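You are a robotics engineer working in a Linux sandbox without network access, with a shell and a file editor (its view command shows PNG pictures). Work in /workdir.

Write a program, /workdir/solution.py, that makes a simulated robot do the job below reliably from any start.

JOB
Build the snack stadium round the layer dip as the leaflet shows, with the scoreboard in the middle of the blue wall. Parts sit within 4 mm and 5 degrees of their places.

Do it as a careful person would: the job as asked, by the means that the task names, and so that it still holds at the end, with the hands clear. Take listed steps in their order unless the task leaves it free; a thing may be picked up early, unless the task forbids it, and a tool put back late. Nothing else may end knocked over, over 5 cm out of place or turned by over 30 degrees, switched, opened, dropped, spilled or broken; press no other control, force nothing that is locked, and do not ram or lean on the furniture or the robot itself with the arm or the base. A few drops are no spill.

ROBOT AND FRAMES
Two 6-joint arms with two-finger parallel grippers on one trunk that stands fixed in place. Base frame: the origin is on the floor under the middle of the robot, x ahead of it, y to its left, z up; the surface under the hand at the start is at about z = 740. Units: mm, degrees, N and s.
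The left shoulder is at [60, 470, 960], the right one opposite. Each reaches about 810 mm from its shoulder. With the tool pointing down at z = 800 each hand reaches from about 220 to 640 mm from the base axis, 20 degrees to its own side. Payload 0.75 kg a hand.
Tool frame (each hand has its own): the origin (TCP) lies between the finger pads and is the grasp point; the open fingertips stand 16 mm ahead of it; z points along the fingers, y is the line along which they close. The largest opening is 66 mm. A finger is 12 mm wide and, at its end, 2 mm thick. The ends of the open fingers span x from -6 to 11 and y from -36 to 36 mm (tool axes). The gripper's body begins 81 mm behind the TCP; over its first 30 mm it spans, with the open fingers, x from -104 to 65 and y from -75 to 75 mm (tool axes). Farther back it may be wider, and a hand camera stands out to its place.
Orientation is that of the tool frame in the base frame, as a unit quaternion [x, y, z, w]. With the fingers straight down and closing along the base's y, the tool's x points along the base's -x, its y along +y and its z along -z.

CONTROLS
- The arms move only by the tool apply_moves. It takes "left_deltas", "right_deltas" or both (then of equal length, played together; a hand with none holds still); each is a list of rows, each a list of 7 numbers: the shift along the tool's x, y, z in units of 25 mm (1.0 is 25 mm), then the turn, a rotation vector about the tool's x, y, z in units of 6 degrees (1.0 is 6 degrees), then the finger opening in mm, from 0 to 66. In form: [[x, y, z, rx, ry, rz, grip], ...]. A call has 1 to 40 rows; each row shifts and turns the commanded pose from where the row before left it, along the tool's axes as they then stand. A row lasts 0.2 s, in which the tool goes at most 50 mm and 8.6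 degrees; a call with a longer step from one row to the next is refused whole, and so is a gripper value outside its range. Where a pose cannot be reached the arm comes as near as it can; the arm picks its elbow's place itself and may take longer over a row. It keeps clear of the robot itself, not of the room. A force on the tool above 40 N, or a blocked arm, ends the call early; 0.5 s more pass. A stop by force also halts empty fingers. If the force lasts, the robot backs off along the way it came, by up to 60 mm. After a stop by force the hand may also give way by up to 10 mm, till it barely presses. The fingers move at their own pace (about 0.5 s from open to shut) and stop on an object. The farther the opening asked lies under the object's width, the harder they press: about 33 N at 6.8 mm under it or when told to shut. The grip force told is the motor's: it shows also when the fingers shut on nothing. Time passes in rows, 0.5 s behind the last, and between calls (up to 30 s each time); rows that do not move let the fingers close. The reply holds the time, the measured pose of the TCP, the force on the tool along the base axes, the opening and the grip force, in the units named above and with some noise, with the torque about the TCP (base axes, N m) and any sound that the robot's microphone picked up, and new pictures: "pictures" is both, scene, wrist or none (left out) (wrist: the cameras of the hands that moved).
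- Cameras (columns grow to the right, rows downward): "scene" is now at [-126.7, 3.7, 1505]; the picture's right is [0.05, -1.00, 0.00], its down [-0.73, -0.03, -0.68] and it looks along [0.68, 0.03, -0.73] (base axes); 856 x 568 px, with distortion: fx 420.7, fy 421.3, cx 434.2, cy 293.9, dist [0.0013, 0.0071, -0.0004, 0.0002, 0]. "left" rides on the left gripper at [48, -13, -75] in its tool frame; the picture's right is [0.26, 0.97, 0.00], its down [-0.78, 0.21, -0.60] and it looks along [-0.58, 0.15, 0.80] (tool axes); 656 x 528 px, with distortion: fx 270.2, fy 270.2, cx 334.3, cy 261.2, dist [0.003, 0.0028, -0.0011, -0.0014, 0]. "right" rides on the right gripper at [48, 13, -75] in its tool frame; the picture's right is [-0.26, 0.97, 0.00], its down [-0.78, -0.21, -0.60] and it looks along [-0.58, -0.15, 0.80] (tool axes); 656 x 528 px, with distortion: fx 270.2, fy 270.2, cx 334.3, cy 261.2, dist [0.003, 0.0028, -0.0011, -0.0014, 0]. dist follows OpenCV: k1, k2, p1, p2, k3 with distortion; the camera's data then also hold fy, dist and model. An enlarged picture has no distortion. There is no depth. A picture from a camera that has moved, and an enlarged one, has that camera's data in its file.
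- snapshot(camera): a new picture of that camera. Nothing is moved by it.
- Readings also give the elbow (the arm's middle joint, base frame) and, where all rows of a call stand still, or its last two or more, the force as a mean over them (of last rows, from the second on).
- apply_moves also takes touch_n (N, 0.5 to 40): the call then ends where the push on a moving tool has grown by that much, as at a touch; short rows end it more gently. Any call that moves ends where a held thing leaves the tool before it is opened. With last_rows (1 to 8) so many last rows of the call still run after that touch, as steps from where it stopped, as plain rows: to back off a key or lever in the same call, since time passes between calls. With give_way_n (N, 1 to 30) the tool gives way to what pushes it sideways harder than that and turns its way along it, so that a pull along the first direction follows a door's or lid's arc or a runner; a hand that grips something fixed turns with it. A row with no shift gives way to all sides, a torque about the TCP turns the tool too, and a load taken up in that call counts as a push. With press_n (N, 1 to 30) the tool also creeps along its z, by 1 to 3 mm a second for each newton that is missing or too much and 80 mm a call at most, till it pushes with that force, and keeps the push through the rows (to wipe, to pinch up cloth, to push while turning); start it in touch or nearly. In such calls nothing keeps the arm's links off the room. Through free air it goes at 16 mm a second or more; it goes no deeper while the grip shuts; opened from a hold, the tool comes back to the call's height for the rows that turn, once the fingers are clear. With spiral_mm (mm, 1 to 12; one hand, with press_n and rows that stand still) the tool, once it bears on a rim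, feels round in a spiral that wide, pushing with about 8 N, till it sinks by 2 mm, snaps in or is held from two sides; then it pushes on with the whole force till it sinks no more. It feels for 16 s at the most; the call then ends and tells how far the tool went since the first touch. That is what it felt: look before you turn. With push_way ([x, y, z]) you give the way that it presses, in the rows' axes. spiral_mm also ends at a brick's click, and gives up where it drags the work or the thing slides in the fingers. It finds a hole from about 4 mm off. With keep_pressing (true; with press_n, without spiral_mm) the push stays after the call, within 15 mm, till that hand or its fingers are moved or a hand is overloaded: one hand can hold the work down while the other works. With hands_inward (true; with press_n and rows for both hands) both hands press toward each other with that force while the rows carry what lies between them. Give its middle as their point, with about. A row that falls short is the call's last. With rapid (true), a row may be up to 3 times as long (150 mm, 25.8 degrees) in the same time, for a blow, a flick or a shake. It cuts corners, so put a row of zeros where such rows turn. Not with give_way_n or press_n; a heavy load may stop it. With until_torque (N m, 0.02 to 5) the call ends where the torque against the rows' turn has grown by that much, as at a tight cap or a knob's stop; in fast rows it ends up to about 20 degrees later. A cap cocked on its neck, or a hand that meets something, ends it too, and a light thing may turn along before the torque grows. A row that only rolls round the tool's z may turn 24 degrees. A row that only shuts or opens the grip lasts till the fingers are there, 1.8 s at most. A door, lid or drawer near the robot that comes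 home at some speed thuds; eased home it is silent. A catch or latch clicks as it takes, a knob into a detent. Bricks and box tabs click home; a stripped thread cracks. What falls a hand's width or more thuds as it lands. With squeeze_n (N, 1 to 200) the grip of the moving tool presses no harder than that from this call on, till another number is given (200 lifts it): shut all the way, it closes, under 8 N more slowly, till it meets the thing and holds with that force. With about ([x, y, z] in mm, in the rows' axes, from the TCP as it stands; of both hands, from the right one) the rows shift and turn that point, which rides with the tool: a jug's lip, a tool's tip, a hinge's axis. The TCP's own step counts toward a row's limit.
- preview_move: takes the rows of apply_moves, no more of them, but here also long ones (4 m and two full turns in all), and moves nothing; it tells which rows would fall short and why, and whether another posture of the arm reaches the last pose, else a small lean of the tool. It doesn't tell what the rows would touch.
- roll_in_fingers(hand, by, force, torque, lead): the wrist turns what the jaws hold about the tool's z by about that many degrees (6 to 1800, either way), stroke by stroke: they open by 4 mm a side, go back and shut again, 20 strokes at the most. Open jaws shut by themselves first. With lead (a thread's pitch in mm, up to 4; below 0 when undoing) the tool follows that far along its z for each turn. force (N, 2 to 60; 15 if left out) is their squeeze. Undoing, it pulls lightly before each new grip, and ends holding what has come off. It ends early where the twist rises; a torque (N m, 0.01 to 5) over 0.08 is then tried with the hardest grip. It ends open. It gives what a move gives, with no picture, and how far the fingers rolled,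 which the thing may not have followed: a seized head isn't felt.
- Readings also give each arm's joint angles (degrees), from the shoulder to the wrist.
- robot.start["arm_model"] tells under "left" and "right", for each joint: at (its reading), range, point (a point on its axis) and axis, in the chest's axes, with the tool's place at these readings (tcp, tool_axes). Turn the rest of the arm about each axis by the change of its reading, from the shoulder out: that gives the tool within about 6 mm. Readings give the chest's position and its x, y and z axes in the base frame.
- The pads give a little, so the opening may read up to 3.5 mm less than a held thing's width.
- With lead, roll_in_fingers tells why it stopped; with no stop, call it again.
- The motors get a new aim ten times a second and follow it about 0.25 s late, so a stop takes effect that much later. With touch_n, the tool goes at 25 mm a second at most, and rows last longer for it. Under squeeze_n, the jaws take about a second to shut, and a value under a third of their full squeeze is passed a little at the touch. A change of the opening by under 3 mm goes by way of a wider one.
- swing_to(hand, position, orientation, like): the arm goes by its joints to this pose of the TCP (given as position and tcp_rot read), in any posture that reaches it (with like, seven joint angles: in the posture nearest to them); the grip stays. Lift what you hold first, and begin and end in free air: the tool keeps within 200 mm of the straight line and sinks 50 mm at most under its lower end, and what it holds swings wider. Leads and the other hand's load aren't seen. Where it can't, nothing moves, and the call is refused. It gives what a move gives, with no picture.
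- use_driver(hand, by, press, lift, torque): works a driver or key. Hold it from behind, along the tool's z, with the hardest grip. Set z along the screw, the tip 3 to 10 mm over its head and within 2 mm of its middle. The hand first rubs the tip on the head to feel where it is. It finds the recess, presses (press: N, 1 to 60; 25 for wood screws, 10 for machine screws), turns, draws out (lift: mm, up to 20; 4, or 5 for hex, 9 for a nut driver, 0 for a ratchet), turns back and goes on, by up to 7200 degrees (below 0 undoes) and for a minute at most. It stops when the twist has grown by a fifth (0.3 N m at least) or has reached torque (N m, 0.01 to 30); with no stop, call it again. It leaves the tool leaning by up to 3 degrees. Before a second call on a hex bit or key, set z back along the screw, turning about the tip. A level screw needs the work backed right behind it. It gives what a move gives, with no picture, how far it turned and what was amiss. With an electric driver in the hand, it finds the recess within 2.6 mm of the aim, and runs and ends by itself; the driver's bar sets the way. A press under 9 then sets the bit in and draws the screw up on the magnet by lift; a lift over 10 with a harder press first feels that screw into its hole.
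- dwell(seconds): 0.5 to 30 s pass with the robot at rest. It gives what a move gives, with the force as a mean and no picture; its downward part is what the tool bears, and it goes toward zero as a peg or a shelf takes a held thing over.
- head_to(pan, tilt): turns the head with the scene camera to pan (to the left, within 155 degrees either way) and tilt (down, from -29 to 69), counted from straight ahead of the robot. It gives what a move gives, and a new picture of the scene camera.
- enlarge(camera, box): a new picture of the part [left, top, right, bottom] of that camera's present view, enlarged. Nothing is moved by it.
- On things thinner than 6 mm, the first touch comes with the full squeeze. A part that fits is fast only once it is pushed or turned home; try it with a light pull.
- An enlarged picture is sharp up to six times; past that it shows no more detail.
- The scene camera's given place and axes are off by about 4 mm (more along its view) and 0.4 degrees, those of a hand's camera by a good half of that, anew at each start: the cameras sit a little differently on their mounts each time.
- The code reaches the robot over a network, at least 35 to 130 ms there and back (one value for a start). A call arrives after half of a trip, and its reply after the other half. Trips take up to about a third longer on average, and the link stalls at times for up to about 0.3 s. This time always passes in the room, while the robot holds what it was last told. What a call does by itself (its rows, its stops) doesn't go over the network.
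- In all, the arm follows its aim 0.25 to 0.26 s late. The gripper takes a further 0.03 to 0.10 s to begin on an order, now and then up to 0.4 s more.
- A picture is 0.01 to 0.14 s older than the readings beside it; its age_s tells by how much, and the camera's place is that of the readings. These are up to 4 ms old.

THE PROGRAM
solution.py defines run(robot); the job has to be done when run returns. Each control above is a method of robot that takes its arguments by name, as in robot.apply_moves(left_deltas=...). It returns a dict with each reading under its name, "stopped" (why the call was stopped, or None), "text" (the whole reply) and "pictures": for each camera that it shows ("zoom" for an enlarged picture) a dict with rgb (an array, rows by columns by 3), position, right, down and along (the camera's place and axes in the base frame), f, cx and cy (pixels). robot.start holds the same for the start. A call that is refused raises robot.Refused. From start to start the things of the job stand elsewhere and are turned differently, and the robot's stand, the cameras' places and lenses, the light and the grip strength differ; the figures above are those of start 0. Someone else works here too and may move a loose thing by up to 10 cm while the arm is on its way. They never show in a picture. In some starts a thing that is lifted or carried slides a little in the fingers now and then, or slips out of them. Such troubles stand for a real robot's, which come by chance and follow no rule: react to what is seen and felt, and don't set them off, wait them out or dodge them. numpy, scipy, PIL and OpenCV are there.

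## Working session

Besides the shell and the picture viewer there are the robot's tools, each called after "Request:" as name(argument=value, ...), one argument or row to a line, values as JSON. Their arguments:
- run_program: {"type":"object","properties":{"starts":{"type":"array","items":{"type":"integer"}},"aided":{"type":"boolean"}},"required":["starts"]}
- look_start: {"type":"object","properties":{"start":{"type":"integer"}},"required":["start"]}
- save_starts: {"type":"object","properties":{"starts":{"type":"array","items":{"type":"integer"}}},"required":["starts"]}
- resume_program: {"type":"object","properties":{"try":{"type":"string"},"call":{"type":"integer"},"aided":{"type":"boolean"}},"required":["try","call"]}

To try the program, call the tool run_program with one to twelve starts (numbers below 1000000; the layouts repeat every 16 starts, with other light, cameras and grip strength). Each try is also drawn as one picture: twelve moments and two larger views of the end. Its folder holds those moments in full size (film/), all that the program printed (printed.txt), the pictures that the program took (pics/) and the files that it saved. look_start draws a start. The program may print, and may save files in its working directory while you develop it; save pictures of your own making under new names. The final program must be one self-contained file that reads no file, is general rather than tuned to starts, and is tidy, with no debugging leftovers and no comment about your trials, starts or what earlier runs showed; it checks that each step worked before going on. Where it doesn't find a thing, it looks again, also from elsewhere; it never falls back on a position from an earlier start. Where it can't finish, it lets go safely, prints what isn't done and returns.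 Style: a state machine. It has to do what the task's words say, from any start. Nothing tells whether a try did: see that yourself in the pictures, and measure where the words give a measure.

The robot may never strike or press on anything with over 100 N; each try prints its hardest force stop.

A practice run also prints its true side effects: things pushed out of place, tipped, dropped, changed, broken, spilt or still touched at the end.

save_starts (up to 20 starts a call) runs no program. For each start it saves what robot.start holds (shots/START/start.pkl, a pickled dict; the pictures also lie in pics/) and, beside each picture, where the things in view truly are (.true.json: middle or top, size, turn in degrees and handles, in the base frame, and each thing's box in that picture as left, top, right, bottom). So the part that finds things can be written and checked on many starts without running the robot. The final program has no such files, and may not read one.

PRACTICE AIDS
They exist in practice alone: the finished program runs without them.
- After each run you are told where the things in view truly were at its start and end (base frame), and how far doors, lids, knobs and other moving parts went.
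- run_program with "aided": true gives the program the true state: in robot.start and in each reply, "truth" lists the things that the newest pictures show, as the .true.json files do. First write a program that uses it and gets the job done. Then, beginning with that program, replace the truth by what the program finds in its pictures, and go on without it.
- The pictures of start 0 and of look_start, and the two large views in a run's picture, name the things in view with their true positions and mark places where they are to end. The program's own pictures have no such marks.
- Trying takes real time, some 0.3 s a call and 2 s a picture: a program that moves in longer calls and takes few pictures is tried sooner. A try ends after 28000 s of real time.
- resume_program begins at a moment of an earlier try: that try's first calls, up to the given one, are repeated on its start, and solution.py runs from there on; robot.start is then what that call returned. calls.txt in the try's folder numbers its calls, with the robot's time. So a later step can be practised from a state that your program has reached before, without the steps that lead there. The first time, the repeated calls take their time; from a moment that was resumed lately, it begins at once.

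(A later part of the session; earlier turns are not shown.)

Request:
run_program(
  starts=[0,1,2,3,5,12],
  aided=true,
)

```text
start 0: the program ran to its end; ended at 366 s after 206 calls; force stops 0; side effects: none; picture: runs/007_start0/film.png
truly, at the start (base frame, mm): stadium base middle [480.0, -55.0, 750.0], turned -90.0 degrees; layer dip dish middle [341.0, -340.0, 770.0], turned -92.0 degrees; red snack tray middle [465.0, -425.0, 761.0], turned -87.0 degrees; blue snack tray middle [537.0, -375.0, 761.0], turned -90.0 degrees; white snack tray middle [621.0, -324.0, 761.0], turned -99.0 degrees; black snack tray middle [613.0, -458.0, 761.0], turned -72.0 degrees; red stadium wall middle [437.0, 408.0, 778.0], turned 10.0 degrees; blue stadium wall middle [443.0, 373.0, 778.0], turned 10.0 degrees; white stadium wall middle [449.0, 337.0, 778.0], turned 10.0 degrees; white stadium wall middle [455.0, 302.0, 778.0], turned 10.0 degrees; corner post middle [298.0, -31.0, 782.0], turned 171.0 degrees; corner post middle [767.0, 245.0, 782.0], turned 46.0 degrees; corner post middle [697.0, 204.0, 782.0], turned 99.0 degrees; corner post middle [316.0, 243.0, 782.0], turned 163.0 degrees; goal post middle [320.0, 177.0, 808.0], turned -88.0 degrees; orange pennant middle [487.0, 162.0, 792.0], turned -87.0 degrees
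truly, at the end (base frame, mm): stadium base middle [480.0, -55.0, 750.0], turned -90.0 degrees; layer dip dish middle [341.0, -340.0, 770.0], turned -92.0 degrees; red snack tray middle [465.0, -425.0, 761.0], turned -87.0 degrees; blue snack tray middle [537.0, -375.0, 761.0], turned -90.0 degrees; white snack tray middle [621.0, -324.0, 761.0], turned -99.0 degrees; black snack tray middle [613.0, -458.0, 761.0], turned -72.0 degrees; red stadium wall middle [437.0, 408.0, 778.0], turned 10.0 degrees; blue stadium wall middle [443.0, 373.0, 778.0], turned 10.0 degrees; white stadium wall middle [449.0, 337.0, 778.0], turned 10.0 degrees; white stadium wall middle [455.0, 302.0, 778.0], turned 10.0 degrees; corner post middle [298.0, -31.0, 782.0], turned 171.0 degrees; corner post middle [767.0, 245.0, 782.0], turned 46.0 degrees; corner post middle [697.0, 204.0, 782.0], turned 99.0 degrees; corner post middle [316.0, 243.0, 782.0], turned 163.0 degrees; goal post middle [320.0, 177.0, 808.0], turned -88.0 degrees; orange pennant middle [487.0, 162.0, 792.0], turned -87.0 degrees
-1, -20) [ 0.39 -0.43 -0.35] [ 0.08 -0.22 -0.11]
right (0, 0, -23) [ 0.25 -0.19 -2.45] [1.57 1.2  0.06] [0.46 0.99 2.38] [ 0.45  0.44 -0.46]
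right (0, 1, -20) [ 0.3  -0.6   0.56] [-1.02 -0.93  0.62] [0.08 0.39 0.52] [-0.27 -1.4  -1.44]
left (0, 0, 0) [ 0.46  2.27 -4.25] [2.27 2.52 1.88] [ 1.04 -0.01  1.98] [ 0.5   0.27 -1.02]
left (0, 0, -20) [ 0.03 -0.58  0.1 ] [0.68 0.58 0.08] [0.55 0.24 0.25] [-1.23 -0.63 -1.66]
left (1, 0, -20) [ 0.94 -0.09  0.99] [-2.78  0.27 -4.9 ] [-1.07  0.5  -1.41] [ 0.53  0.12 -0.04]
left (1, -1, -20) [1.09 0.53 1.65] [0.79 0.74 1.46] [-0.95 -1.25 -0.67] [-0.7  -1.22  0.59]
left (0, 0, -23) [ 1.17 -1.11  2.65] [0.69 0.16 0.09] [2.2  0.44 4.74] [-0.6   0.71 -3.77]
left (0, 1, -20) [ 0.09 -0.13 -1.16] [-0.54  0.73 -0.08] [-1.26 -0.81 -2.2 ] [-0.6  -0.52 -0.96]
right (0, 0, 0) [-0.57 -0.41  0.43] [0.08 0.06 0.76] [ 0.24  0.73 -0.11] [1.21 1.34 0.78]
right (0, 0, -20) [-1.74 -1.72 -1.27] [-1.83 -1.03 -4.1 ] [ 0.43 -0.67  0.48] [ 0.27 -0.36 -1.17]
right (1, 0, -20) [-0.48 -0.   -0.95] [-0.    0.5  -0.44] [-0.08  0.6  -0.11] [-1.51 -0.83 -1.1 ]
right (1, -1, -20) [ 0.12 -0.28 -0.51] [ 0.11  0.98 -0.02] [-0.99  0.23  1.19] [ 0.56 -0.53  1.52]
right (0, 0, -23) [-0.76 -1.06 -3.44] [ 0.43 -0.38 -1.47] [1.13 0.07 1.09] [0.61 1.03 1.39]
right (0, 1, -20) [-0.    0.73 -0.93] [-1.1   0.67 -0.3 ] [0.32 0.5  1.14] [0.12 1.39 1.84]
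left (0, 0, 0) [ 1.06 -1.24  1.37] [0.34 0.18 0.41] [-0.81 -0.07 -0.76] [-0.25  0.24 -0.29]
left (0, 0, -20) [1.17 0.54 0.17] [ 0.5   0.71 -0.53] [-0.67  0.33  0.47] [-0.6  -0.39 -0.84]
left (1, 0, -20) [-0.14  0.14  0.03] [0.16 0.39 0.17] [-0.74  1.18 -0.49] [-0.74 -0.12 -0.43]
left (1, -1, -20) [-0.26 -0.55  0.15] [ 1.2  -0.03  0.93] [-0.78  0.13 -0.59] [-0.75  0.32 -0.97]
left (0, 0, -23) [ 1.18 -0.28  1.21] [-0.04  0.09 -1.16] [ 0.03 -1.88  1.17] [ 0.48 -1.55  1.43]
left (0, 1, -20) [0.94 0.87 0.18] [ 0.65 -0.69  0.01] [-1.58 -0.08  0.11] [-0.96  0.69 -0.2 ]
right (0, 0, 0) [0.28 0.29 1.27] [-0.   -0.56 -1.15] [1.67 1.15 2.16] [1.56 1.41 2.63]
right (0, 0, -20) [-0.84 -0.04 -0.26] [-1.18 -1.06 -1.67] [1.1  0.16 0.67] [0.82 0.27 0.08]
right (1, 0, -20) [-0.06  0.28  0.13] [-0.91  0.01  0.27] [-0.75 -0.36 -0.14] [-1.03  0.8  -0.05]
right (1, -1, -20) [-0.42  0.51 -0.37] [ 0.53 -0.71 -0.9 ] [ 0.33 -0.64 -0.26] [ 0.6  -0.55 -0.01]
right (0, 0, -23) [ 0.61  1.14 -0.7 ] [-1.13 -1.71 -0.83] [-0.29 -0.5  -0.07] [-0.06 -0.18  0.11]
right (0, 1, -20) [ 0.21  0.24 -0.72] [0.24 0.34 0.19] [0.3  0.71 0.77] [-0.19  0.32  0.23]

start 1: the program ran to its end; ended at 195 s after 102 calls; force stops 0; side effects: none; picture: runs/007_start1/film.png
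truly, at the start (base frame, mm): stadium base middle [480.0, 45.0, 750.0], turned -90.0 degrees; layer dip dish middle [337.0, -281.0, 770.0], turned -84.0 degrees; red snack tray middle [446.0, -263.0, 761.0], turned -89.0 degrees; blue snack tray middle [530.0, -279.0, 761.0], turned -88.0 degrees; white snack tray middle [613.0, -233.0, 761.0], turned -93.0 degrees; black snack tray middle [610.0, -356.0, 761.0], turned -95.0 degrees; red stadium wall middle [458.0, 535.0, 778.0], turned -10.0 degrees; blue stadium wall middle [452.0, 500.0, 778.0], turned -10.0 degrees; white stadium wall middle [445.0, 464.0, 778.0], turned -10.0 degrees; white stadium wall middle [439.0, 429.0, 778.0], turned -10.0 degrees; corner post middle [640.0, 429.0, 782.0], turned -179.0 degrees; corner post middle [444.0, 347.0, 782.0], turned -82.0 degrees; corner post middle [661.0, 142.0, 782.0], turned 45.0 degrees; corner post middle [733.0, 180.0, 782.0], turned 33.0 degrees; goal post middle [378.0, 279.0, 808.0], turned -90.0 degrees; orange pennant middle [544.0, 257.0, 792.0], turned -90.0 degrees
truly, at the end (base frame, mm): stadium base middle [415.0, 51.0, 750.0], turned -89.0 degrees; layer dip dish middle [416.0, 51.0, 779.0], turned -89.0 degrees; red snack tray middle [446.0, -263.0, 761.0], turned -89.0 degrees; blue snack tray middle [530.0, -279.0, 761.0], turned -88.0 degrees; white snack tray middle [613.0, -233.0, 761.0], turned -93.0 degrees; black snack tray middle [610.0, -356.0, 761.0], turned -95.0 degrees; red stadium wall middle [458.0, 535.0, 778.0], turned -10.0 degrees; blue stadium wall middle [452.0, 500.0, 778.0], turned -10.0 degrees; white stadium wall middle [445.0, 464.0, 778.0], turned -10.0 degrees; white stadium wall middle [439.0, 429.0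, 778.0], turned -10.0 degrees; corner post middle [640.0, 429.0, 782.0], turned -179.0 degrees; corner post middle [444.0, 347.0, 782.0], turned -82.0 degrees; corner post middle [661.0, 142.0, 782.0], turned 45.0 degrees; corner post middle [733.0, 180.0, 782.0], turned 33.0 degrees; goal post middle [378.0, 279.0, 808.0], turned -90.0 degrees; orange pennant middle [544.0, 257.0, 792.0], turned -90.0 degrees
 gf 30.5 F [6.6, -6.4, -8.1] [ 8.99  2.69  2.13 -0.29 -0.43  1.17]
drag 60 left t 105.3 at [306.41  48.   773.23] w 33.8 gf 30.2 F [10.0, -10.7, -5.7] [11.48  2.84  2.22 -0.39 -0.49  1.29]
drag 75 left t 107.7 at [290.3   48.12 773.56] w 33.8 gf 29.9 F [11.0, -14.0, -7.6] [10.37  2.96  2.55 -0.56 -0.45  1.26]
   truth [([415.0, 50.0, 750.0], -89.0, {'tilt': 0, 'foot_top_z': [740.0, 761.0]})]
[{'name': 'stadium base', 'centre': [415.0, 50.0, 750.0], 'size': [370.0, 284.0, 21.0], 'yaw': -89.0, 'tilt': 0, 'foot_top_z': [740.0, 761.0]}]
dish above right t 137.2 at [ 345.75 -353.3   819.18] w 26.0 gf 0.0 F [7.3, 2.4, -4.2] [ 1.17 -0.2   0.18  0.07 -0.08 -0.47]
dish down right t 139.1 at [ 343.88 -354.47  794.22] w 26.0 gf 0.1 F [0.6, 0.9, 4.7] [-0.7  -1.36  0.22 -0.53  0.19  0.42]
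dish shut right t 144.1 at [ 346.65 -352.41  795.93] w 4.8 gf 30.0 F [3.9, 0.3, -1.5] [ 2.07  0.69  1.93 -0.37 -0.69  0.55]
dish lifted right t 146.6 at [ 340.22 -354.49  814.11] w 4.9 gf 29.9 F [2.2, -0.2, -14.8] [-4.36 -1.38 -4.89 -0.68  0.7   0.57]
   truth [([332.0, -283.0, 786.0], -84.0, {'tilt': 2, 'foot_top_z': [753.0, 820.0]})]
   truth [([333.0, -283.0, 787.0], -84.0, {'tilt': 2, 'foot_top_z': [754.0, 820.0]})]
dish wait right t 151.8 at [ 341.54 -354.05  815.28] w 4.9 gf 30.1 F [0.9, -0.5, -11.5] 
   truth [([417.0, 49.0, 839.0], -90.0, {'tilt': 3, 'foot_top_z': [806.0, 873.0]})]
dish near right t 178.0 at [415.37 -22.   822.52] w 5.1 gf 30.5 F [-0.8, -2.2, -0.8] [-0.89  0.48  1.52  0.03  0.1  -0.21]
   truth [([414.0, 49.0, 789.0], -90.0, {'tilt': 3, 'foot_top_z': [755.0, 823.0]})]
dish dz 11.0 right t 179.6 at [415.91 -20.82 820.08] w 5.1 gf 30.0 F [-0.5, -0.5, -0.8] [-0.36  1.67  2.08  0.34  0.03 -0.1 ]
dish dz 8.0 right t 180.4 at [416.5  -20.92 817.94] w 5.1 gf 30.1 F [-3.7, -4.6, 1.9] [ 0.23  1.57  2.94  0.35 -0.14  0.13]
dish dz 5.0 right t 181.1 at [416.74 -21.87 812.  ] w 4.8 gf 30.4 F [-6.5, -11.4, 0.3] [0.47 0.62 0.   0.07 0.04 0.02]
dish dz 2.0 right t 181.9 at [417.15 -21.41 809.75] w 4.8 gf 30.2 F [-1.3, -1.8, 2.2] [ 0.88  1.08  0.75  0.31  0.03 -0.24]
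dish dz -1.0 right t 182.6 at [418.06 -21.48 808.11] w 4.8 gf 29.8 F [-2.5, -5.0, 3.8] [ 1.79  1.01  2.11  0.36 -0.06 -0.19]
dish dz -4.0 right t 183.4 at [418.51 -21.15 807.95] w 4.8 gf 30.0 F [0.4, 2.0, 9.0] [ 2.25  1.33  4.95  0.39 -0.27 -0.09]
   truth [([416.0, 51.0, 779.0], -89.0, {'tilt': 0, 'foot_top_z': [749.0, 809.0]})]
   truth [([416.0, 51.0, 779.0], -89.0, {'tilt': 0, 'foot_top_z': [749.0, 809.0]})]

start 2: the program ran to its end; ended at 158 s after 81 calls; force stops 0; side effects: none; picture: runs/007_start2/film.png
truly, at the start (base frame, mm): stadium base middle [484.0, -67.0, 750.0], turned -88.0 degrees; layer dip dish middle [344.0, -410.0, 770.0], turned 90.0 degrees; red snack tray middle [463.0, -395.0, 761.0], turned -95.0 degrees; blue snack tray middle [552.0, -374.0, 761.0], turned -92.0 degrees; white snack tray middle [619.0, -333.0, 761.0], turned -92.0 degrees; black snack tray middle [628.0, -453.0, 761.0], turned -87.0 degrees; red stadium wall middle [495.0, 443.0, 778.0], turned -12.0 degrees; blue stadium wall middle [488.0, 408.0, 778.0], turned -12.0 degrees; white stadium wall middle [481.0, 373.0, 778.0], turned -12.0 degrees; white stadium wall middle [473.0, 338.0, 778.0], turned -12.0 degrees; corner post middle [297.0, 171.0, 782.0], turned -7.0 degrees; corner post middle [658.0, 158.0, 782.0], turned 89.0 degrees; corner post middle [609.0, 262.0, 782.0], turned -139.0 degrees; corner post middle [325.0, 284.0, 782.0], turned 52.0 degrees; goal post middle [365.0, 198.0, 808.0], turned -91.0 degrees; orange pennant middle [530.0, 172.0, 792.0], turned -91.0 degrees
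truly, at the end (base frame, mm): stadium base middle [484.0, -67.0, 750.0], turned -88.0 degrees; layer dip dish middle [488.0, -66.0, 785.0], turned 92.0 degrees; red snack tray middle [463.0, -395.0, 761.0], turned -95.0 degrees; blue snack tray middle [552.0, -374.0, 761.0], turned -92.0 degrees; white snack tray middle [619.0, -333.0, 761.0], turned -92.0 degrees; black snack tray middle [628.0, -453.0, 761.0], turned -87.0 degrees; red stadium wall middle [495.0, 443.0, 778.0], turned -12.0 degrees; blue stadium wall middle [488.0, 408.0, 778.0], turned -12.0 degrees; white stadium wall middle [481.0, 373.0, 778.0], turned -12.0 degrees; white stadium wall middle [473.0, 338.0, 778.0], turned -12.0 degrees; corner post middle [297.0, 171.0, 782.0], turned -7.0 degrees; corner post middle [658.0, 158.0, 782.0], turned 89.0 degrees; corner post middle [609.0, 262.0, 782.0], turned -139.0 degrees; corner post middle [325.0, 284.0, 782.0], turned 52.0 degrees; goal post middle [365.0, 198.0, 808.0], turned -91.0 degrees; orange pennant middle [530.0, 172.0, 792.0], turned -91.0 degrees
cal [-0.04  1.47 -0.26 -0.05 -0.01  0.51] [2.84 4.41 3.01 1.99 4.08 2.86 1.81 0.91 2.42 2.05 3.79 2.86 2.99 2.5 ]
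dish above right t 100.3 at [ 344.46 -480.6   819.21] w 25.8 gf 0.0 F [-5.4, 1.1, 4.2] [ 0.46  1.9   0.21  0.12 -0.12  0.13]
dish down right t 102.3 at [ 343.15 -482.96  793.78] w 25.8 gf 0.0 F [2.8, 0.5, 5.3] [-0.85 -0.46 -0.22 -0.04  0.2   0.2 ]
dish shut right t 107.1 at [ 343.73 -482.04  793.85] w 4.9 gf 33.1 F [8.0, 0.8, -1.6] [-0.27  0.46 -0.15 -0.33 -0.05  0.71]
dish lifted right t 109.9 at [ 339.73 -482.46  815.06] w 4.9 gf 32.8 F [-0.6, 0.7, -16.2] [-4.27  0.04 -3.94 -0.11  0.91  0.94]
   truth [([340.0, -414.0, 790.0], 90.0, {'tilt': 2, 'foot_top_z': [758.0, 823.0]})]
   truth [([342.0, -415.0, 791.0], 90.0, {'tilt': 2, 'foot_top_z': [759.0, 824.0]})]
dish wait right t 115.3 at [ 341.12 -482.63  816.48] w 4.9 gf 33.2 F [1.5, 0.9, -13.9] 
   truth [([486.0, -68.0, 840.0], 92.0, {'tilt': 2, 'foot_top_z': [807.0, 872.0]})]
dish near right t 141.6 at [ 486.69 -137.02  822.64] w 4.9 gf 33.3 F [8.6, 7.5, -12.6] [-0.44  0.88  1.84  0.04 -0.22  0.28]
   truth [([488.0, -67.0, 798.0], 92.0, {'tilt': 2, 'foot_top_z': [765.0, 831.0]})]
dish dz 11.0 right t 143.4 at [ 487.88 -136.95  821.07] w 4.9 gf 33.2 F [-4.6, -3.9, -1.2] [ 0.75  0.95  3.27  0.64 -0.1  -0.36]
dish dz 8.0 right t 144.2 at [ 487.59 -137.93  817.22] w 4.9 gf 32.5 F [2.6, 2.5, -0.2] [ 0.47 -0.03  2.42  0.39 -0.02 -0.46]
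dish dz 5.0 right t 145.0 at [ 487.64 -138.09  814.33] w 4.9 gf 32.8 F [-2.1, -0.6, 2.9] [ 0.52 -0.19  2.53  0.36 -0.01 -0.59]
dish dz 2.0 right t 145.8 at [ 488.15 -138.01  813.99] w 4.9 gf 32.7 F [-7.5, -6.7, 5.7] [ 1.02 -0.1   5.19  0.3  -0.13 -0.32]
dish dz -1.0 right t 146.6 at [ 488.86 -137.53  813.49] w 4.9 gf 33.2 F [-6.4, -6.9, 7.9] [ 1.74  0.38  7.69  0.21 -0.52 -0.31]
dish dz -4.0 right t 147.4 at [ 487.92 -136.18  809.95] w 4.9 gf 32.8 F [-10.6, -8.0, 5.1] [ 0.79  1.72  7.16  0.44 -0.29  0.03]
   truth [([489.0, -66.0, 786.0], 92.0, {'tilt': 7, 'foot_top_z': [751.0, 821.0]})]
   truth [([488.0, -66.0, 785.0], 92.0, {'tilt': 9, 'foot_top_z': [749.0, 821.0]})]

start 3: the program ran to its end; ended at 275 s after 177 calls; force stops 0; side effects: none; picture: runs/007_start3/film.png
truly, at the start (base frame, mm): stadium base middle [480.0, -22.0, 750.0], turned -91.0 degrees; layer dip dish middle [341.0, -371.0, 770.0], turned -82.0 degrees; red snack tray middle [458.0, -330.0, 761.0], turned -97.0 degrees; blue snack tray middle [535.0, -371.0, 761.0], turned -89.0 degrees; white snack tray middle [616.0, -275.0, 761.0], turned -90.0 degrees; black snack tray middle [603.0, -406.0, 761.0], turned -91.0 degrees; red stadium wall middle [499.0, 468.0, 778.0], turned -3.0 degrees; blue stadium wall middle [497.0, 432.0, 778.0], turned -3.0 degrees; white stadium wall middle [495.0, 396.0, 778.0], turned -3.0 degrees; white stadium wall middle [493.0, 360.0, 778.0], turned -3.0 degrees; corner post middle [292.0, 87.0, 782.0], turned -38.0 degrees; corner post middle [315.0, 246.0, 782.0], turned -7.0 degrees; corner post middle [695.0, 210.0, 782.0], turned -41.0 degrees; corner post middle [341.0, 517.0, 782.0], turned 139.0 degrees; goal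 post middle [396.0, 226.0, 808.0], turned -88.0 degrees; orange pennant middle [563.0, 210.0, 792.0], turned -88.0 degrees
truly, at the end (base frame, mm): stadium base middle [480.0, -22.0, 750.0], turned -91.0 degrees; layer dip dish middle [341.0, -371.0, 770.0], turned -82.0 degrees; red snack tray middle [396.0, -20.0, 770.0], turned -90.0 degrees; blue snack tray middle [535.0, -374.0, 761.0], turned -93.0 degrees; white snack tray middle [616.0, -275.0, 761.0], turned -90.0 degrees; black snack tray middle [483.0, -148.0, 776.0], turned -180.0 degrees; red stadium wall middle [499.0, 468.0, 778.0], turned -3.0 degrees; blue stadium wall middle [497.0, 432.0, 778.0], turned -3.0 degrees; white stadium wall middle [495.0, 396.0, 778.0], turned -3.0 degrees; white stadium wall middle [493.0, 360.0, 778.0], turned -3.0 degrees; corner post middle [292.0, 87.0, 782.0], turned -38.0 degrees; corner post middle [315.0, 246.0, 782.0], turned -7.0 degrees; corner post middle [695.0, 210.0, 782.0], turned -41.0 degrees; corner post middle [341.0, 517.0, 782.0], turned 139.0 degrees; goal post middle [396.0, 226.0, 808.0], turned -88.0 degrees; orange pennant middle [563.0, 210.0, 792.0], turned -88.0 degrees
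 200.6 at [ 563.72 -117.11  805.5 ] w 0.0 gf 24.3 F [-1.9, -1.9, 4.5] [ 0.34 -1.22  1.44 -0.12 -0.02 -0.08]
blue dz 2.0 right t 201.5 at [ 564.74 -117.28  802.46] w 0.0 gf 23.9 F [-2.3, -1.8, 4.0] [ 1.36 -1.39  1.41 -0.05 -0.29 -0.29]
blue dz -1.0 right t 202.3 at [ 564.   -117.2   798.29] w 0.0 gf 23.5 F [0.5, 0.4, 3.5] [ 0.61 -1.31  0.23 -0.06 -0.04 -0.13]
blue dz -4.0 right t 203.1 at [ 564.51 -117.48  796.95] w 0.0 gf 24.4 F [1.6, 1.3, 3.9] [ 1.13 -1.59  1.9   0.1  -0.37 -0.34]
   truth [([540.0, -375.0, 761.0], -90.0, {'tilt': 0, 'foot_top_z': [740.0, 782.0]})]
   truth [([540.0, -375.0, 761.0], -90.0, {'tilt': 0, 'foot_top_z': [740.0, 782.0]})]
black above right t 231.2 at [ 603.91 -405.78  802.17] w 61.6 gf 0.0 F [22.0, 3.6, -5.6] [ 0.91  0.22  1.17 -0.13 -0.34 -0.06]
black down right t 233.2 at [ 604.5  -405.87  778.19] w 61.4 gf 0.1 F [-1.8, 0.3, 4.9] [ 1.5   0.13  2.19  0.12 -0.71 -0.15]
black shut right t 238.2 at [ 601.84 -405.17  777.7 ] w 45.2 gf 33.0 F [-1.4, -1.1, -0.9] [-1.16  0.83  1.7   0.11  0.31  0.46]
black lifted right t 241.8 at [ 601.93 -405.61  834.12] w 45.2 gf 33.2 F [3.5, 1.4, -8.4] [-1.07  0.39 -1.88  0.07  0.65  0.14]
   truth [([600.0, -406.0, 819.0], -91.0, {'tilt': 1, 'foot_top_z': [797.0, 840.0]})]
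   truth [([481.0, -150.0, 835.0], 179.0, {'tilt': 1, 'foot_top_z': [813.0, 856.0]})]
black near right t 263.9 at [ 478.87 -148.32  801.41] w 45.2 gf 33.4 F [-11.2, -8.8, 2.5] [-0.16 -0.04 -1.69 -0.16  0.1   0.07]
   truth [([481.0, -150.0, 786.0], 179.0, {'tilt': 0, 'foot_top_z': [765.0, 807.0]})]
black dz 11.0 right t 265.7 at [ 480.04 -147.41  801.58] w 45.2 gf 33.2 F [-0.1, 0.8, 1.8] [ 1.01  0.88  1.48  0.11 -0.26  0.07]
black dz 8.0 right t 266.5 at [ 480.73 -147.04  800.19] w 45.2 gf 33.1 F [-1.0, 0.6, 3.4] [ 1.7   1.25  3.09  0.25 -0.41  0.05]
black dz 5.0 right t 267.4 at [ 481.13 -146.77  797.48] w 45.2 gf 33.3 F [0.5, 0.0, 4.4] [ 2.1   1.52  3.38  0.29 -0.47  0.05]
black dz 2.0 right t 268.2 at [ 481.69 -146.06  797.23] w 45.2 gf 33.0 F [2.2, 1.2, 7.5] [ 2.66  2.23  6.13  0.46 -0.67 -0.22]
black dz -1.0 right t 269.0 at [ 481.68 -146.07  796.97] w 45.2 gf 32.6 F [-9.7, -6.8, 9.5] [ 2.65  2.22  8.87  0.5  -0.63 -0.19]
black dz -4.0 right t 269.8 at [ 482.17 -146.06  796.75] w 45.2 gf 33.1 F [-14.0, -11.2, 14.5] [ 3.14  2.22 11.65  0.52 -0.65  0.06]
   truth [([484.0, -148.0, 781.0], 179.0, {'tilt': 1, 'foot_top_z': [759.0, 803.0]})]
   truth [([483.0, -148.0, 776.0], -180.0, {'tilt': 7, 'foot_top_z': [749.0, 803.0]})]

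start 5: the program ran to its end; ended at 164 s after 80 calls; force stops 0; side effects: stadium wall blue is still touched; picture: runs/007_start5/film.png
truly, at the start (base frame, mm): stadium base middle [480.0, -55.0, 750.0], turned -90.0 degrees; layer dip dish middle [357.0, -399.0, 770.0], turned -75.0 degrees; red snack tray middle [458.0, -375.0, 761.0], turned -90.0 degrees; blue snack tray middle [525.0, -398.0, 761.0], turned -89.0 degrees; white snack tray middle [604.0, -325.0, 761.0], turned -87.0 degrees; black snack tray middle [616.0, -455.0, 761.0], turned -100.0 degrees; red stadium wall middle [443.0, 391.0, 778.0], turned -8.0 degrees; blue stadium wall middle [438.0, 356.0, 778.0], turned -8.0 degrees; white stadium wall middle [433.0, 320.0, 778.0], turned -8.0 degrees; white stadium wall middle [428.0, 284.0, 778.0], turned -8.0 degrees; corner post middle [397.0, 460.0, 782.0], turned -115.0 degrees; corner post middle [561.0, 503.0, 782.0], turned -91.0 degrees; corner post middle [301.0, 36.0, 782.0], turned -65.0 degrees; corner post middle [622.0, 190.0, 782.0], turned 39.0 degrees; goal post middle [320.0, 177.0, 808.0], turned -86.0 degrees; orange pennant middle [487.0, 165.0, 792.0], turned -86.0 degrees
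truly, at the end (base frame, mm): stadium base middle [480.0, -55.0, 750.0], turned -90.0 degrees; layer dip dish middle [357.0, -399.0, 770.0], turned -75.0 degrees; red snack tray middle [458.0, -375.0, 761.0], turned -90.0 degrees; blue snack tray middle [525.0, -398.0, 761.0], turned -89.0 degrees; white snack tray middle [604.0, -325.0, 761.0], turned -87.0 degrees; black snack tray middle [616.0, -455.0, 761.0], turned -100.0 degrees; red stadium wall middle [444.0, 391.0, 778.0], turned -8.0 degrees; blue stadium wall middle [329.0, 0.0, 935.0], turned -90.0 degrees; white stadium wall middle [433.0, 320.0, 778.0], turned -8.0 degrees; white stadium wall middle [428.0, 285.0, 778.0], turned -8.0 degrees; corner post middle [397.0, 460.0, 782.0], turned -115.0 degrees; corner post middle [561.0, 503.0, 782.0], turned -91.0 degrees; corner post middle [301.0, 36.0, 782.0], turned -65.0 degrees; corner post middle [622.0, 190.0, 782.0], turned 39.0 degrees; goal post middle [320.0, 177.0, 808.0], turned -86.0 degrees; orange pennant middle [487.0, 165.0, 792.0], turned -86.0 degrees
cal [-0.14  0.1  -0.04 -0.01 -0.01  0.2 ] [0.82 0.73 1.   0.78 0.85 0.88 0.98 0.89 1.08 0.98 0.38 0.75 0.83 0.65]
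wall above left t 106.1 at [338.71 371.63 829.73] w 21.7 gf 0.1 F [-0.7, -1.5, -7.6] [-0.26  1.71 -0.27  0.09  0.24  0.53]
wall down left t 108.2 at [338.09 371.59 805.76] w 21.7 gf 0.0 F [0.8, 0.5, 6.1] [-0.89  1.67  0.76  0.23  0.16  0.66]
wall shut left t 112.0 at [340.06 369.92 804.92] w 5.1 gf 28.4 F [-4.4, 3.5, 6.2] [ 1.09  0.   -0.08  0.18 -0.19  0.12]
wall lifted left t 116.5 at [338.44 370.94 887.18] w 5.1 gf 27.4 F [0.6, 0.6, -4.4] [-0.53  1.02 -2.82  0.55  0.36 -0.02]
   truth [([439.0, 356.0, 862.0], -8.0, {'tilt': 0, 'foot_top_z': [829.0, 895.0]})]
   truth [([332.0, 1.0, 933.0], -90.0, {'tilt': 0, 'foot_top_z': [900.0, 966.0]})]
60 every row is in reach
30 every row is in reach
0 every row is in reach
-30 every row is in reach
-50 every row is in reach
take right t 147.4 at [ 330.64 -101.63  959.26] w 5.2 gf 27.4 F [9.2, 8.5, 0.7] [ 0.64 -1.63  0.26  0.2   0.03  0.14]
   truth [([330.0, 0.0, 934.0], -90.0, {'tilt': 0, 'foot_top_z': [901.0, 967.0]})]
   truth [([329.0, 0.0, 935.0], -90.0, {'tilt': 0, 'foot_top_z': [902.0, 968.0]})]

start 12: the program ran to its end; ended at 198 s after 121 calls; force stops 0; side effects: none; picture: runs/007_start12/film.png
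truly, at the start (base frame, mm): stadium base middle [493.0, -59.0, 750.0], turned -89.0 degrees; layer dip dish middle [350.0, -372.0, 770.0], turned -95.0 degrees; red snack tray middle [466.0, -395.0, 761.0], turned -85.0 degrees; blue snack tray middle [537.0, -375.0, 761.0], turned -90.0 degrees; white snack tray middle [614.0, -331.0, 761.0], turned -103.0 degrees; black snack tray middle [627.0, -473.0, 761.0], turned -85.0 degrees; red stadium wall middle [450.0, 423.0, 778.0], turned 0.0 degrees; blue stadium wall middle [450.0, 387.0, 778.0], turned 0.0 degrees; white stadium wall middle [450.0, 351.0, 778.0], turned 0.0 degrees; white stadium wall middle [450.0, 315.0, 778.0], turned 0.0 degrees; corner post middle [411.0, 254.0, 782.0], turned -127.0 degrees; corner post middle [627.0, 234.0, 782.0], turned 9.0 degrees; corner post middle [288.0, 145.0, 782.0], turned 155.0 degrees; corner post middle [416.0, 530.0, 782.0], turned 99.0 degrees; goal post middle [391.0, 181.0, 808.0], turned -90.0 degrees; orange pennant middle [557.0, 158.0, 792.0], turned -90.0 degrees
truly, at the end (base frame, mm): stadium base middle [493.0, -59.0, 750.0], turned -89.0 degrees; layer dip dish middle [350.0, -372.0, 770.0], turned -95.0 degrees; red snack tray middle [466.0, -395.0, 761.0], turned -85.0 degrees; blue snack tray middle [537.0, -375.0, 761.0], turned -90.0 degrees; white snack tray middle [614.0, -331.0, 761.0], turned -103.0 degrees; black snack tray middle [627.0, -473.0, 761.0], turned -85.0 degrees; red stadium wall middle [450.0, 423.0, 778.0], turned 0.0 degrees; blue stadium wall middle [450.0, 387.0, 778.0], turned 0.0 degrees; white stadium wall middle [450.0, 351.0, 778.0], turned 0.0 degrees; white stadium wall middle [450.0, 315.0, 778.0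], turned 0.0 degrees; corner post middle [411.0, 254.0, 782.0], turned -127.0 degrees; corner post middle [627.0, 234.0, 782.0], turned 9.0 degrees; corner post middle [288.0, 145.0, 782.0], turned 155.0 degrees; corner post middle [370.0, 136.0, 776.0], turned 2.0 degrees; goal post middle [492.0, 31.0, 812.0], turned -90.0 degrees; orange pennant middle [556.0, 158.0, 792.0], turned -90.0 degrees
{'tilt': 0, 'foot_top_z': [740.0, 824.0]}), ([627.0, 234.0, 782.0], 9.0, {'tilt': 0, 'foot_top_z': [740.0, 824.0]}), ([288.0, 145.0, 782.0], 155.0, {'tilt': 0, 'foot_top_z': [740.0, 824.0]}), ([373.0, 96.0, 803.0], 1.0, {'tilt': 1, 'foot_top_z': [761.0, 845.0]})]
   truth [([411.0, 254.0, 782.0], -127.0, {'tilt': 0, 'foot_top_z': [740.0, 824.0]}), ([627.0, 234.0, 782.0], 9.0, {'tilt': 0, 'foot_top_z': [740.0, 824.0]}), ([288.0, 145.0, 782.0], 155.0, {'tilt': 0, 'foot_top_z': [740.0, 824.0]}), ([371.0, 136.0, 776.0], 1.0, {'tilt': 85, 'foot_top_z': [759.0, 792.0]})]
goal above left t 157.7 at [390.79 181.76 847.12] w 30.0 gf 0.1 F [-0.2, 0.2, -5.8] [-0.21  0.76 -0.88  0.12  0.09  0.19]
goal down left t 159.7 at [391.44 180.   823.21] w 30.0 gf 0.0 F [1.4, -0.1, 5.1] [ 0.44 -1.    0.21 -0.07 -0.   -0.22]
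goal shut left t 163.2 at [390.16 180.52 822.71] w 6.4 gf 33.3 F [7.2, -7.8, -0.5] [-0.84 -0.48 -0.29 -0.35 -0.01  0.06]
goal lifted left t 166.7 at [389.9  181.39 881.95] w 6.4 gf 32.6 F [1.6, -1.9, -7.8] [-1.1   0.39 -1.05 -0.39  0.15  0.07]
   truth [([494.0, 33.0, 871.0], -89.0, {'tilt': 0, 'foot_top_z': [808.0, 933.0]})]
goal near left t 185.3 at [492.79  30.9  844.11] w 6.4 gf 33.3 F [-11.7, 15.2, 1.0] [ 0.14  0.19  0.06  0.04  0.17 -0.16]
   truth [([494.0, 32.0, 829.0], -90.0, {'tilt': 0, 'foot_top_z': [766.0, 892.0]})]
goal dz 17.0 left t 187.0 at [492.99  30.45 841.62] w 6.4 gf 33.4 F [-1.8, 2.1, 3.9] [ 0.33 -0.26  0.57 -0.27  0.1   0.31]
goal dz 14.0 left t 187.7 at [492.86  30.01 839.81] w 6.4 gf 32.8 F [1.1, -0.6, 5.0] [ 0.2  -0.69  1.76 -0.39  0.06  0.32]
goal dz 11.0 left t 188.6 at [492.87  29.12 837.69] w 6.4 gf 32.9 F [2.7, -3.4, 5.4] [ 0.22 -1.59  2.64 -0.17 -0.43 -0.42]
goal dz 8.0 left t 189.4 at [492.86  29.18 837.5 ] w 6.4 gf 33.9 F [-7.5, 8.0, 7.8] [ 0.21 -1.53  5.45 -0.32 -0.48  0.13]
goal dz 5.0 left t 190.2 at [494.5   29.06 837.5 ] w 6.4 gf 32.9 F [-12.2, 12.9, 7.6] [ 1.84 -1.65  8.45 -0.42 -0.71 -0.1 ]
goal dz 2.0 left t 191.0 at [495.26  30.67 830.16] w 6.4 gf 32.7 F [2.0, -3.0, 2.9] [ 2.6  -0.04  4.11 -0.29 -0.42  0.11]
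goal dz -1.0 left t 191.8 at [495.23  31.23 826.32] w 6.4 gf 32.9 F [-2.4, 3.1, 7.2] [ 2.57  0.52  3.27 -0.32 -0.26  0.47]
goal dz -4.0 left t 192.6 at [496.26  29.88 826.26] w 6.4 gf 33.1 F [8.5, -9.2, 10.1] [ 3.6  -0.83  6.21 -0.34 -0.77 -0.34]
   truth [([496.0, 31.0, 812.0], -91.0, {'tilt': 4, 'foot_top_z': [747.0, 876.0]})]
   truth [([492.0, 31.0, 812.0], -90.0, {'tilt': 0, 'foot_top_z': [749.0, 874.0]})]
```

```bash
cd /workdir; grep -h '^cal' runs/007_*/printed.txt; head -40 runs/007_start3/printed.txt | cut -c1-190; head -22 runs/007_start12/printed.txt | grep -v truth | cut -c1-190; head -5 runs/007_start1/printed.txt | cut -c1-190; ls -la runs/007_start0
```

```text
cal [-0.9   0.48 -0.19 -0.04 -0.02  0.16] [1.93 3.2  2.69 2.34 2.33 2.11 1.31 0.83 1.81 1.69 1.56 1.41 1.85 0.91]
cal [-0.08  0.11  0.01 -0.01  0.   -0.02] [0.96 1.34 0.95 0.39 0.63 0.61 0.36 0.71 0.65 1.13 0.57 0.89 0.42 0.55]
cal [ 0.56 -0.25  0.01  0.03  0.01 -0.42] [1.38 1.6  1.89 2.27 0.98 1.86 1.57 0.84 1.42 1.18 1.06 0.96 1.04 1.28]
cal [-0.04  1.47 -0.26 -0.05 -0.01  0.51] [2.84 4.41 3.01 1.99 4.08 2.86 1.81 0.91 2.42 2.05 3.79 2.86 2.99 2.5 ]
cal [ 0.39  0.67 -0.   -0.05  0.01  0.38] [2.1  2.78 1.69 3.19 0.53 1.76 1.93 1.22 2.91 2.51 2.76 2.72 2.17 1.79]
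cal [-0.14  0.1  -0.04 -0.01 -0.01  0.2 ] [0.82 0.73 1.   0.78 0.85 0.88 0.98 0.89 1.08 0.98 0.38 0.75 0.83 0.65]
cal [ 0.39  0.67 -0.   -0.05  0.01  0.38] [2.1  2.78 1.69 3.19 0.53 1.76 1.93 1.22 2.91 2.51 2.76 2.72 2.17 1.79]
red above right t 105.7 at [ 452.05 -378.92  802.33] w 61.9 gf 0.0 F [10.2, -1.1, -7.4] [ 0.14  0.71  1.33  0.13 -0.   -0.12]
red down right t 107.8 at [ 451.97 -380.05  776.88] w 61.9 gf 0.1 F [-5.7, 0.0, 5.5] [ 0.06 -0.42  0.88 -0.28 -0.02 -0.27]
red shut right t 112.6 at [ 451.75 -378.72  776.74] w 45.2 gf 32.5 F [8.6, -0.2, -2.1] [-0.16  0.9   0.74 -0.02 -0.02 -0.12]
red lifted right t 116.2 at [ 451.09 -379.06  834.12] w 45.2 gf 32.9 F [2.6, 0.7, -9.3] [-0.82  0.57 -1.88  0.04  0.19  0.08]
   truth [([456.0, -330.0, 819.0], -97.0, {'tilt': 0, 'foot_top_z': [798.0, 841.0]})]
   truth [([395.0, -18.0, 836.0], -90.0, {'tilt': 0, 'foot_top_z': [814.0, 857.0]})]
red near right t 132.5 at [395.93 -70.63 802.98] w 45.2 gf 33.3 F [-0.5, 0.4, 2.4] [ 0.06 -0.25 -0.08  0.15  0.09 -0.09]
   truth [([395.0, -19.0, 789.0], -90.0, {'tilt': 0, 'foot_top_z': [767.0, 810.0]})]
red dz 11.0 right t 134.2 at [395.88 -71.52 800.14] w 45.2 gf 32.5 F [-6.5, -6.5, 3.5] [ 0.01 -1.13  0.08 -0.12  0.1  -0.08]
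red dz 8.0 right t 135.1 at [396.12 -71.69 796.96] w 45.2 gf 32.3 F [-3.2, -4.5, 4.1] [ 0.25 -1.31 -0.1  -0.28  0.02 -0.09]
red dz 5.0 right t 135.9 at [396.37 -71.82 793.82] w 45.2 gf 33.0 F [-6.4, -6.1, 4.5] [ 0.51 -1.44 -0.24 -0.4   0.08 -0.15]
red dz 2.0 right t 136.7 at [396.36 -71.82 791.4 ] w 45.2 gf 33.3 F [2.3, 0.3, 3.9] [ 0.49 -1.44  0.34  0.04 -0.02 -0.26]
red dz -1.0 right t 137.5 at [396.35 -72.13 787.78] w 45.2 gf 33.1 F [-7.2, -7.3, 3.5] [ 0.48 -1.75 -0.28 -0.24  0.18 -0.22]
red dz -4.0 right t 138.3 at [397.3  -71.65 786.83] w 45.2 gf 33.5 F [-2.3, -2.6, 4.8] [ 1.43 -1.26  1.77 -0.09 -0.26 -0.09]
   truth [([397.0, -20.0, 772.0], -90.0, {'tilt': 0, 'foot_top_z': [751.0, 793.0]})]
   truth [([396.0, -20.0, 770.0], -90.0, {'tilt': 0, 'foot_top_z': [749.0, 791.0]})]
blue above right t 159.9 at [ 536.23 -464.87  810.33] w 16.1 gf 0.1 F [10.6, 0.9, -6.5] [-0.4  -0.19 -0.67  0.19  0.2  -0.01]
blue down right t 161.9 at [ 543.57 -464.65  802.73] w 16.1 gf 0.1 F [-12.1, 1.0, 23.6] [ 6.94  0.04 16.73  0.13 -2.26  0.16]
blue shut right t 167.9 at [ 546.73 -462.42  802.9 ] w 0.0 gf 24.0 F [-9.6, 0.6, 27.3] [10.09  2.26 16.9   0.17 -2.63  0.21]
blue lifted right t 171.4 at [ 535.55 -464.83  845.45] w 0.0 gf 24.4 F [1.9, 1.6, -8.7] [-1.09 -0.14 -0.55 -0.33  0.62  0.63]
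   truth [([540.0, -375.0, 761.0], -90.0, {'tilt': 0, 'foot_top_z': [740.0, 782.0]})]
   truth [([540.0, -375.0, 761.0], -90.0, {'tilt': 0, 'foot_top_z': [740.0, 782.0]})]
blue near right t 197.2 at [ 564.65 -114.3   816.45] w 0.0 gf 24.5 F [15.1, 13.5, -6.4] [ 1.26  1.59  3.4   0.59 -0.18  0.1 ]
   truth [([540.0, -375.0, 761.0], -90.0, {'tilt': 0, 'foot_top_z': [740.0, 782.0]})]
blue dz 11.0 right t 198.9 at [ 564.39 -117.87  811.65] w 0.0 gf 24.0 F [0.3, -0.2, 3.9] [ 1.01 -1.97  1.59 -0.05 -0.22 -0.51]
blue dz 8.0 right t 199.7 at [ 563.97 -117.72  808.66] w 0.0 gf 24.8 F [-2.7, -2.1, 3.9] [ 0.58 -1.83  1.61 -0.16 -0.09 -0.32]
blue dz 5.0 right t 200.6 at [ 563.72 -117.11  805.5 ] w 0.0 gf 24.3 F [-1.9, -1.9, 4.5] [ 0.34 -1.22  1.44 -0.12 -0.02 -0.08]
blue dz 2.0 right t 201.5 at [ 564.74 -117.28  802.46] w 0.0 gf 23.9 F [-2.3, -1.8, 4.0] [ 1.36 -1.39  1.41 -0.05 -0.29 -0.29]
blue dz -1.0 right t 202.3 at [ 564.   -117.2   798.29] w 0.0 gf 23.5 F [0.5, 0.4, 3.5] [ 0.61 -1.31  0.23 -0.06 -0.04 -0.13]
blue dz -4.0 right t 203.1 at [ 564.51 -117.48  796.95] w 0.0 gf 24.4 F [1.6, 1.3, 3.9] [ 1.13 -1.59  1.9   0.1  -0.37 -0.34]
   truth [([540.0, -375.0, 761.0], -90.0, {'tilt': 0, 'foot_top_z': [740.0, 782.0]})]
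   truth [([540.0, -375.0, 761.0], -90.0, {'tilt': 0, 'foot_top_z': [740.0, 782.0]})]
black above right t 231.2 at [ 603.91 -405.78  802.17] w 61.6 gf 0.0 F [22.0, 3.6, -5.6] [ 0.91  0.22  1.17 -0.13 -0.34 -0.06]
black down right t 233.2 at [ 604.5  -405.87  778.19] w 61.4 gf 0.1 F [-1.8, 0.3, 4.9] [ 1.5   0.13  2.19  0.12 -0.71 -0.15]
black shut right t 238.2 at [ 601.84 -405.17  777.7 ] w 45.2 gf 33.0 F [-1.4, -1.1, -0.9] [-1.16  0.83  1.7   0.11  0.31  0.46]
black lifted right t 241.8 at [ 601.93 -405.61  834.12] w 45.2 gf 33.2 F [3.5, 1.4, -8.4] [-1.07  0.39 -1.88  0.07  0.65  0.14]
   truth [([600.0, -406.0, 819.0], -91.0, {'tilt': 1, 'foot_top_z': [797.0, 840.0]})]
   truth [([481.0, -150.0, 835.0], 179.0, {'tilt': 1, 'foot_top_z': [813.0, 856.0]})]
black near right t 263.9 at [ 478.87 -148.32  801.41] w 45.2 gf 33.4 F [-11.2, -8.8, 2.5] [-0.16 -0.04 -1.69 -0.16  0.1   0.07]
cal [ 0.56 -0.25  0.01  0.03  0.01 -0.42] [1.38 1.6  1.89 2.27 0.98 1.86 1.57 0.84 1.42 1.18 1.06 0.96 1.04 1.28]
post above left t 97.2 at [416.14 529.88 835.07] w 46.0 gf 0.0 F [1.5, -0.6, 5.7] [ 0.14 -0.12  0.07 -0.09  0.35 -0.07]
post down left t 99.2 at [416.22 529.61 809.73] w 46.0 gf 0.1 F [2.4, -1.0, 4.2] [ 0.22 -0.39 -0.27 -0.02 -0.17 -0.02]
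post shut left t 101.4 at [416.35 529.9  809.32] w 25.2 gf 33.0 F [1.2, 0.2, 5.6] [ 0.35 -0.1  -0.68 -0.09 -0.35  0.28]
post lifted left t 105.3 at [415.8  530.61 877.76] w 25.2 gf 32.8 F [1.5, 0.3, -8.1] [-0.2   0.61 -2.24  0.18  0.21 -0.05]
post near left t 130.7 at [371.91 102.48 836.64] w 25.2 gf 32.7 F [-7.8, 6.2, 1.3] [-0.01 -0.01 -0.46 -0.05 -0.31 -0.18]
post dz 11.0 left t 132.5 at [371.71 102.96 833.56] w 25.2 gf 33.0 F [-9.1, 7.5, 1.3] [-0.21  0.46 -0.54  0.29  0.17 -0.08]
post dz 8.0 left t 133.2 at [372.35 102.46 832.45] w 25.2 gf 33.0 F [0.5, -1.7, 4.9] [ 0.42 -0.04  1.35 -0.02  0.09  0.05]
post dz 5.0 left t 134.0 at [372.53 102.83 830.59] w 25.2 gf 32.8 F [1.0, -0.3, 4.9] [ 0.61  0.34  2.49 -0.05 -0.    0.25]
post dz 2.0 left t 134.8 at [373.04 101.61 830.28] w 25.2 gf 33.0 F [0.3, 0.7, 10.2] [ 1.12 -0.88  5.18 -0.35 -0.16  0.39]
post dz -1.0 left t 135.6 at [373.33 100.72 830.47] w 25.2 gf 33.4 F [-2.2, 3.5, 14.1] [ 1.4  -1.77  8.38 -0.68 -0.24  0.46]
post dz -4.0 left t 136.4 at [373.75  99.36 830.04] w 25.2 gf 32.7 F [-3.6, 4.9, 17.5] [ 1.83 -3.14 10.95 -1.   -0.35  0.47]
goal above left t 157.7 at [390.79 181.76 847.12] w 30.0 gf 0.1 F [-0.2, 0.2, -5.8] [-0.21  0.76 -0.88  0.12  0.09  0.19]
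goal down left t 159.7 at [391.44 180.   823.21] w 30.0 gf 0.0 F [1.4, -0.1, 5.1] [ 0.44 -1.    0.21 -0.07 -0.   -0.22]
goal shut left t 163.2 at [390.16 180.52 822.71] w 6.4 gf 33.3 F [7.2, -7.8, -0.5] [-0.84 -0.48 -0.29 -0.35 -0.01  0.06]
goal lifted left t 166.7 at [389.9  181.39 881.95] w 6.4 gf 32.6 F [1.6, -1.9, -7.8] [-1.1   0.39 -1.05 -0.39  0.15  0.07]
goal near left t 185.3 at [492.79  30.9  844.11] w 6.4 gf 33.3 F [-11.7, 15.2, 1.0] [ 0.14  0.19  0.06  0.04  0.17 -0.16]
cal [-0.08  0.11  0.01 -0.01  0.   -0.02] [0.96 1.34 0.95 0.39 0.63 0.61 0.36 0.71 0.65 1.13 0.57 0.89 0.42 0.55]
rim left t 94.8 at [355.89  45.43 773.08] w 55.1 gf 0.0 F [1.7, -1.3, 3.3] [ 0.96  0.27  2.07  0.11 -0.12  0.2 ]
rim shut left t 97.1 at [355.51  45.53 772.74] w 33.8 gf 30.0 F [-4.5, 6.7, 4.9] [ 0.59  0.37  1.73  0.18 -0.06  0.18]
drag 15 left t 98.8 at [348.81  47.18 772.81] w 33.8 gf 30.0 F [13.3, -15.6, -7.7] [ 8.88  2.02  1.8  -0.12 -0.45  0.3 ]
drag 30 left t 101.0 at [334.3   48.54 773.06] w 33.8 gf 29.5 F [7.7, -9.2, -7.5] [ 9.38  3.39  2.05 -0.49 -0.6   0.69]
total 47892
drwxr-xr-x  4 agent agent     4096 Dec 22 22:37 .
drwxr-xr-x 16 agent agent     4096 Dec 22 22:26 ..
-rw-r--r--  1 agent agent     4713 Jan  1  1970 calls.txt
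-rw-r--r--  1 agent agent   105744 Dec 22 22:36 extra.pkl
drwxr-xr-x  2 agent agent     4096 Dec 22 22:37 film
-rw-r--r--  1 agent agent  1435538 Jan  1  1970 film.png
-rw-r--r--  1 agent agent 47415638 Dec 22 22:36 log.pkl
drwxr-xr-x  2 agent agent     4096 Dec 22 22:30 pics
-rw-r--r--  1 agent agent     3445 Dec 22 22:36 printed.txt
-rw-r--r--  1 agent agent    47081 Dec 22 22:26 solution.py
```

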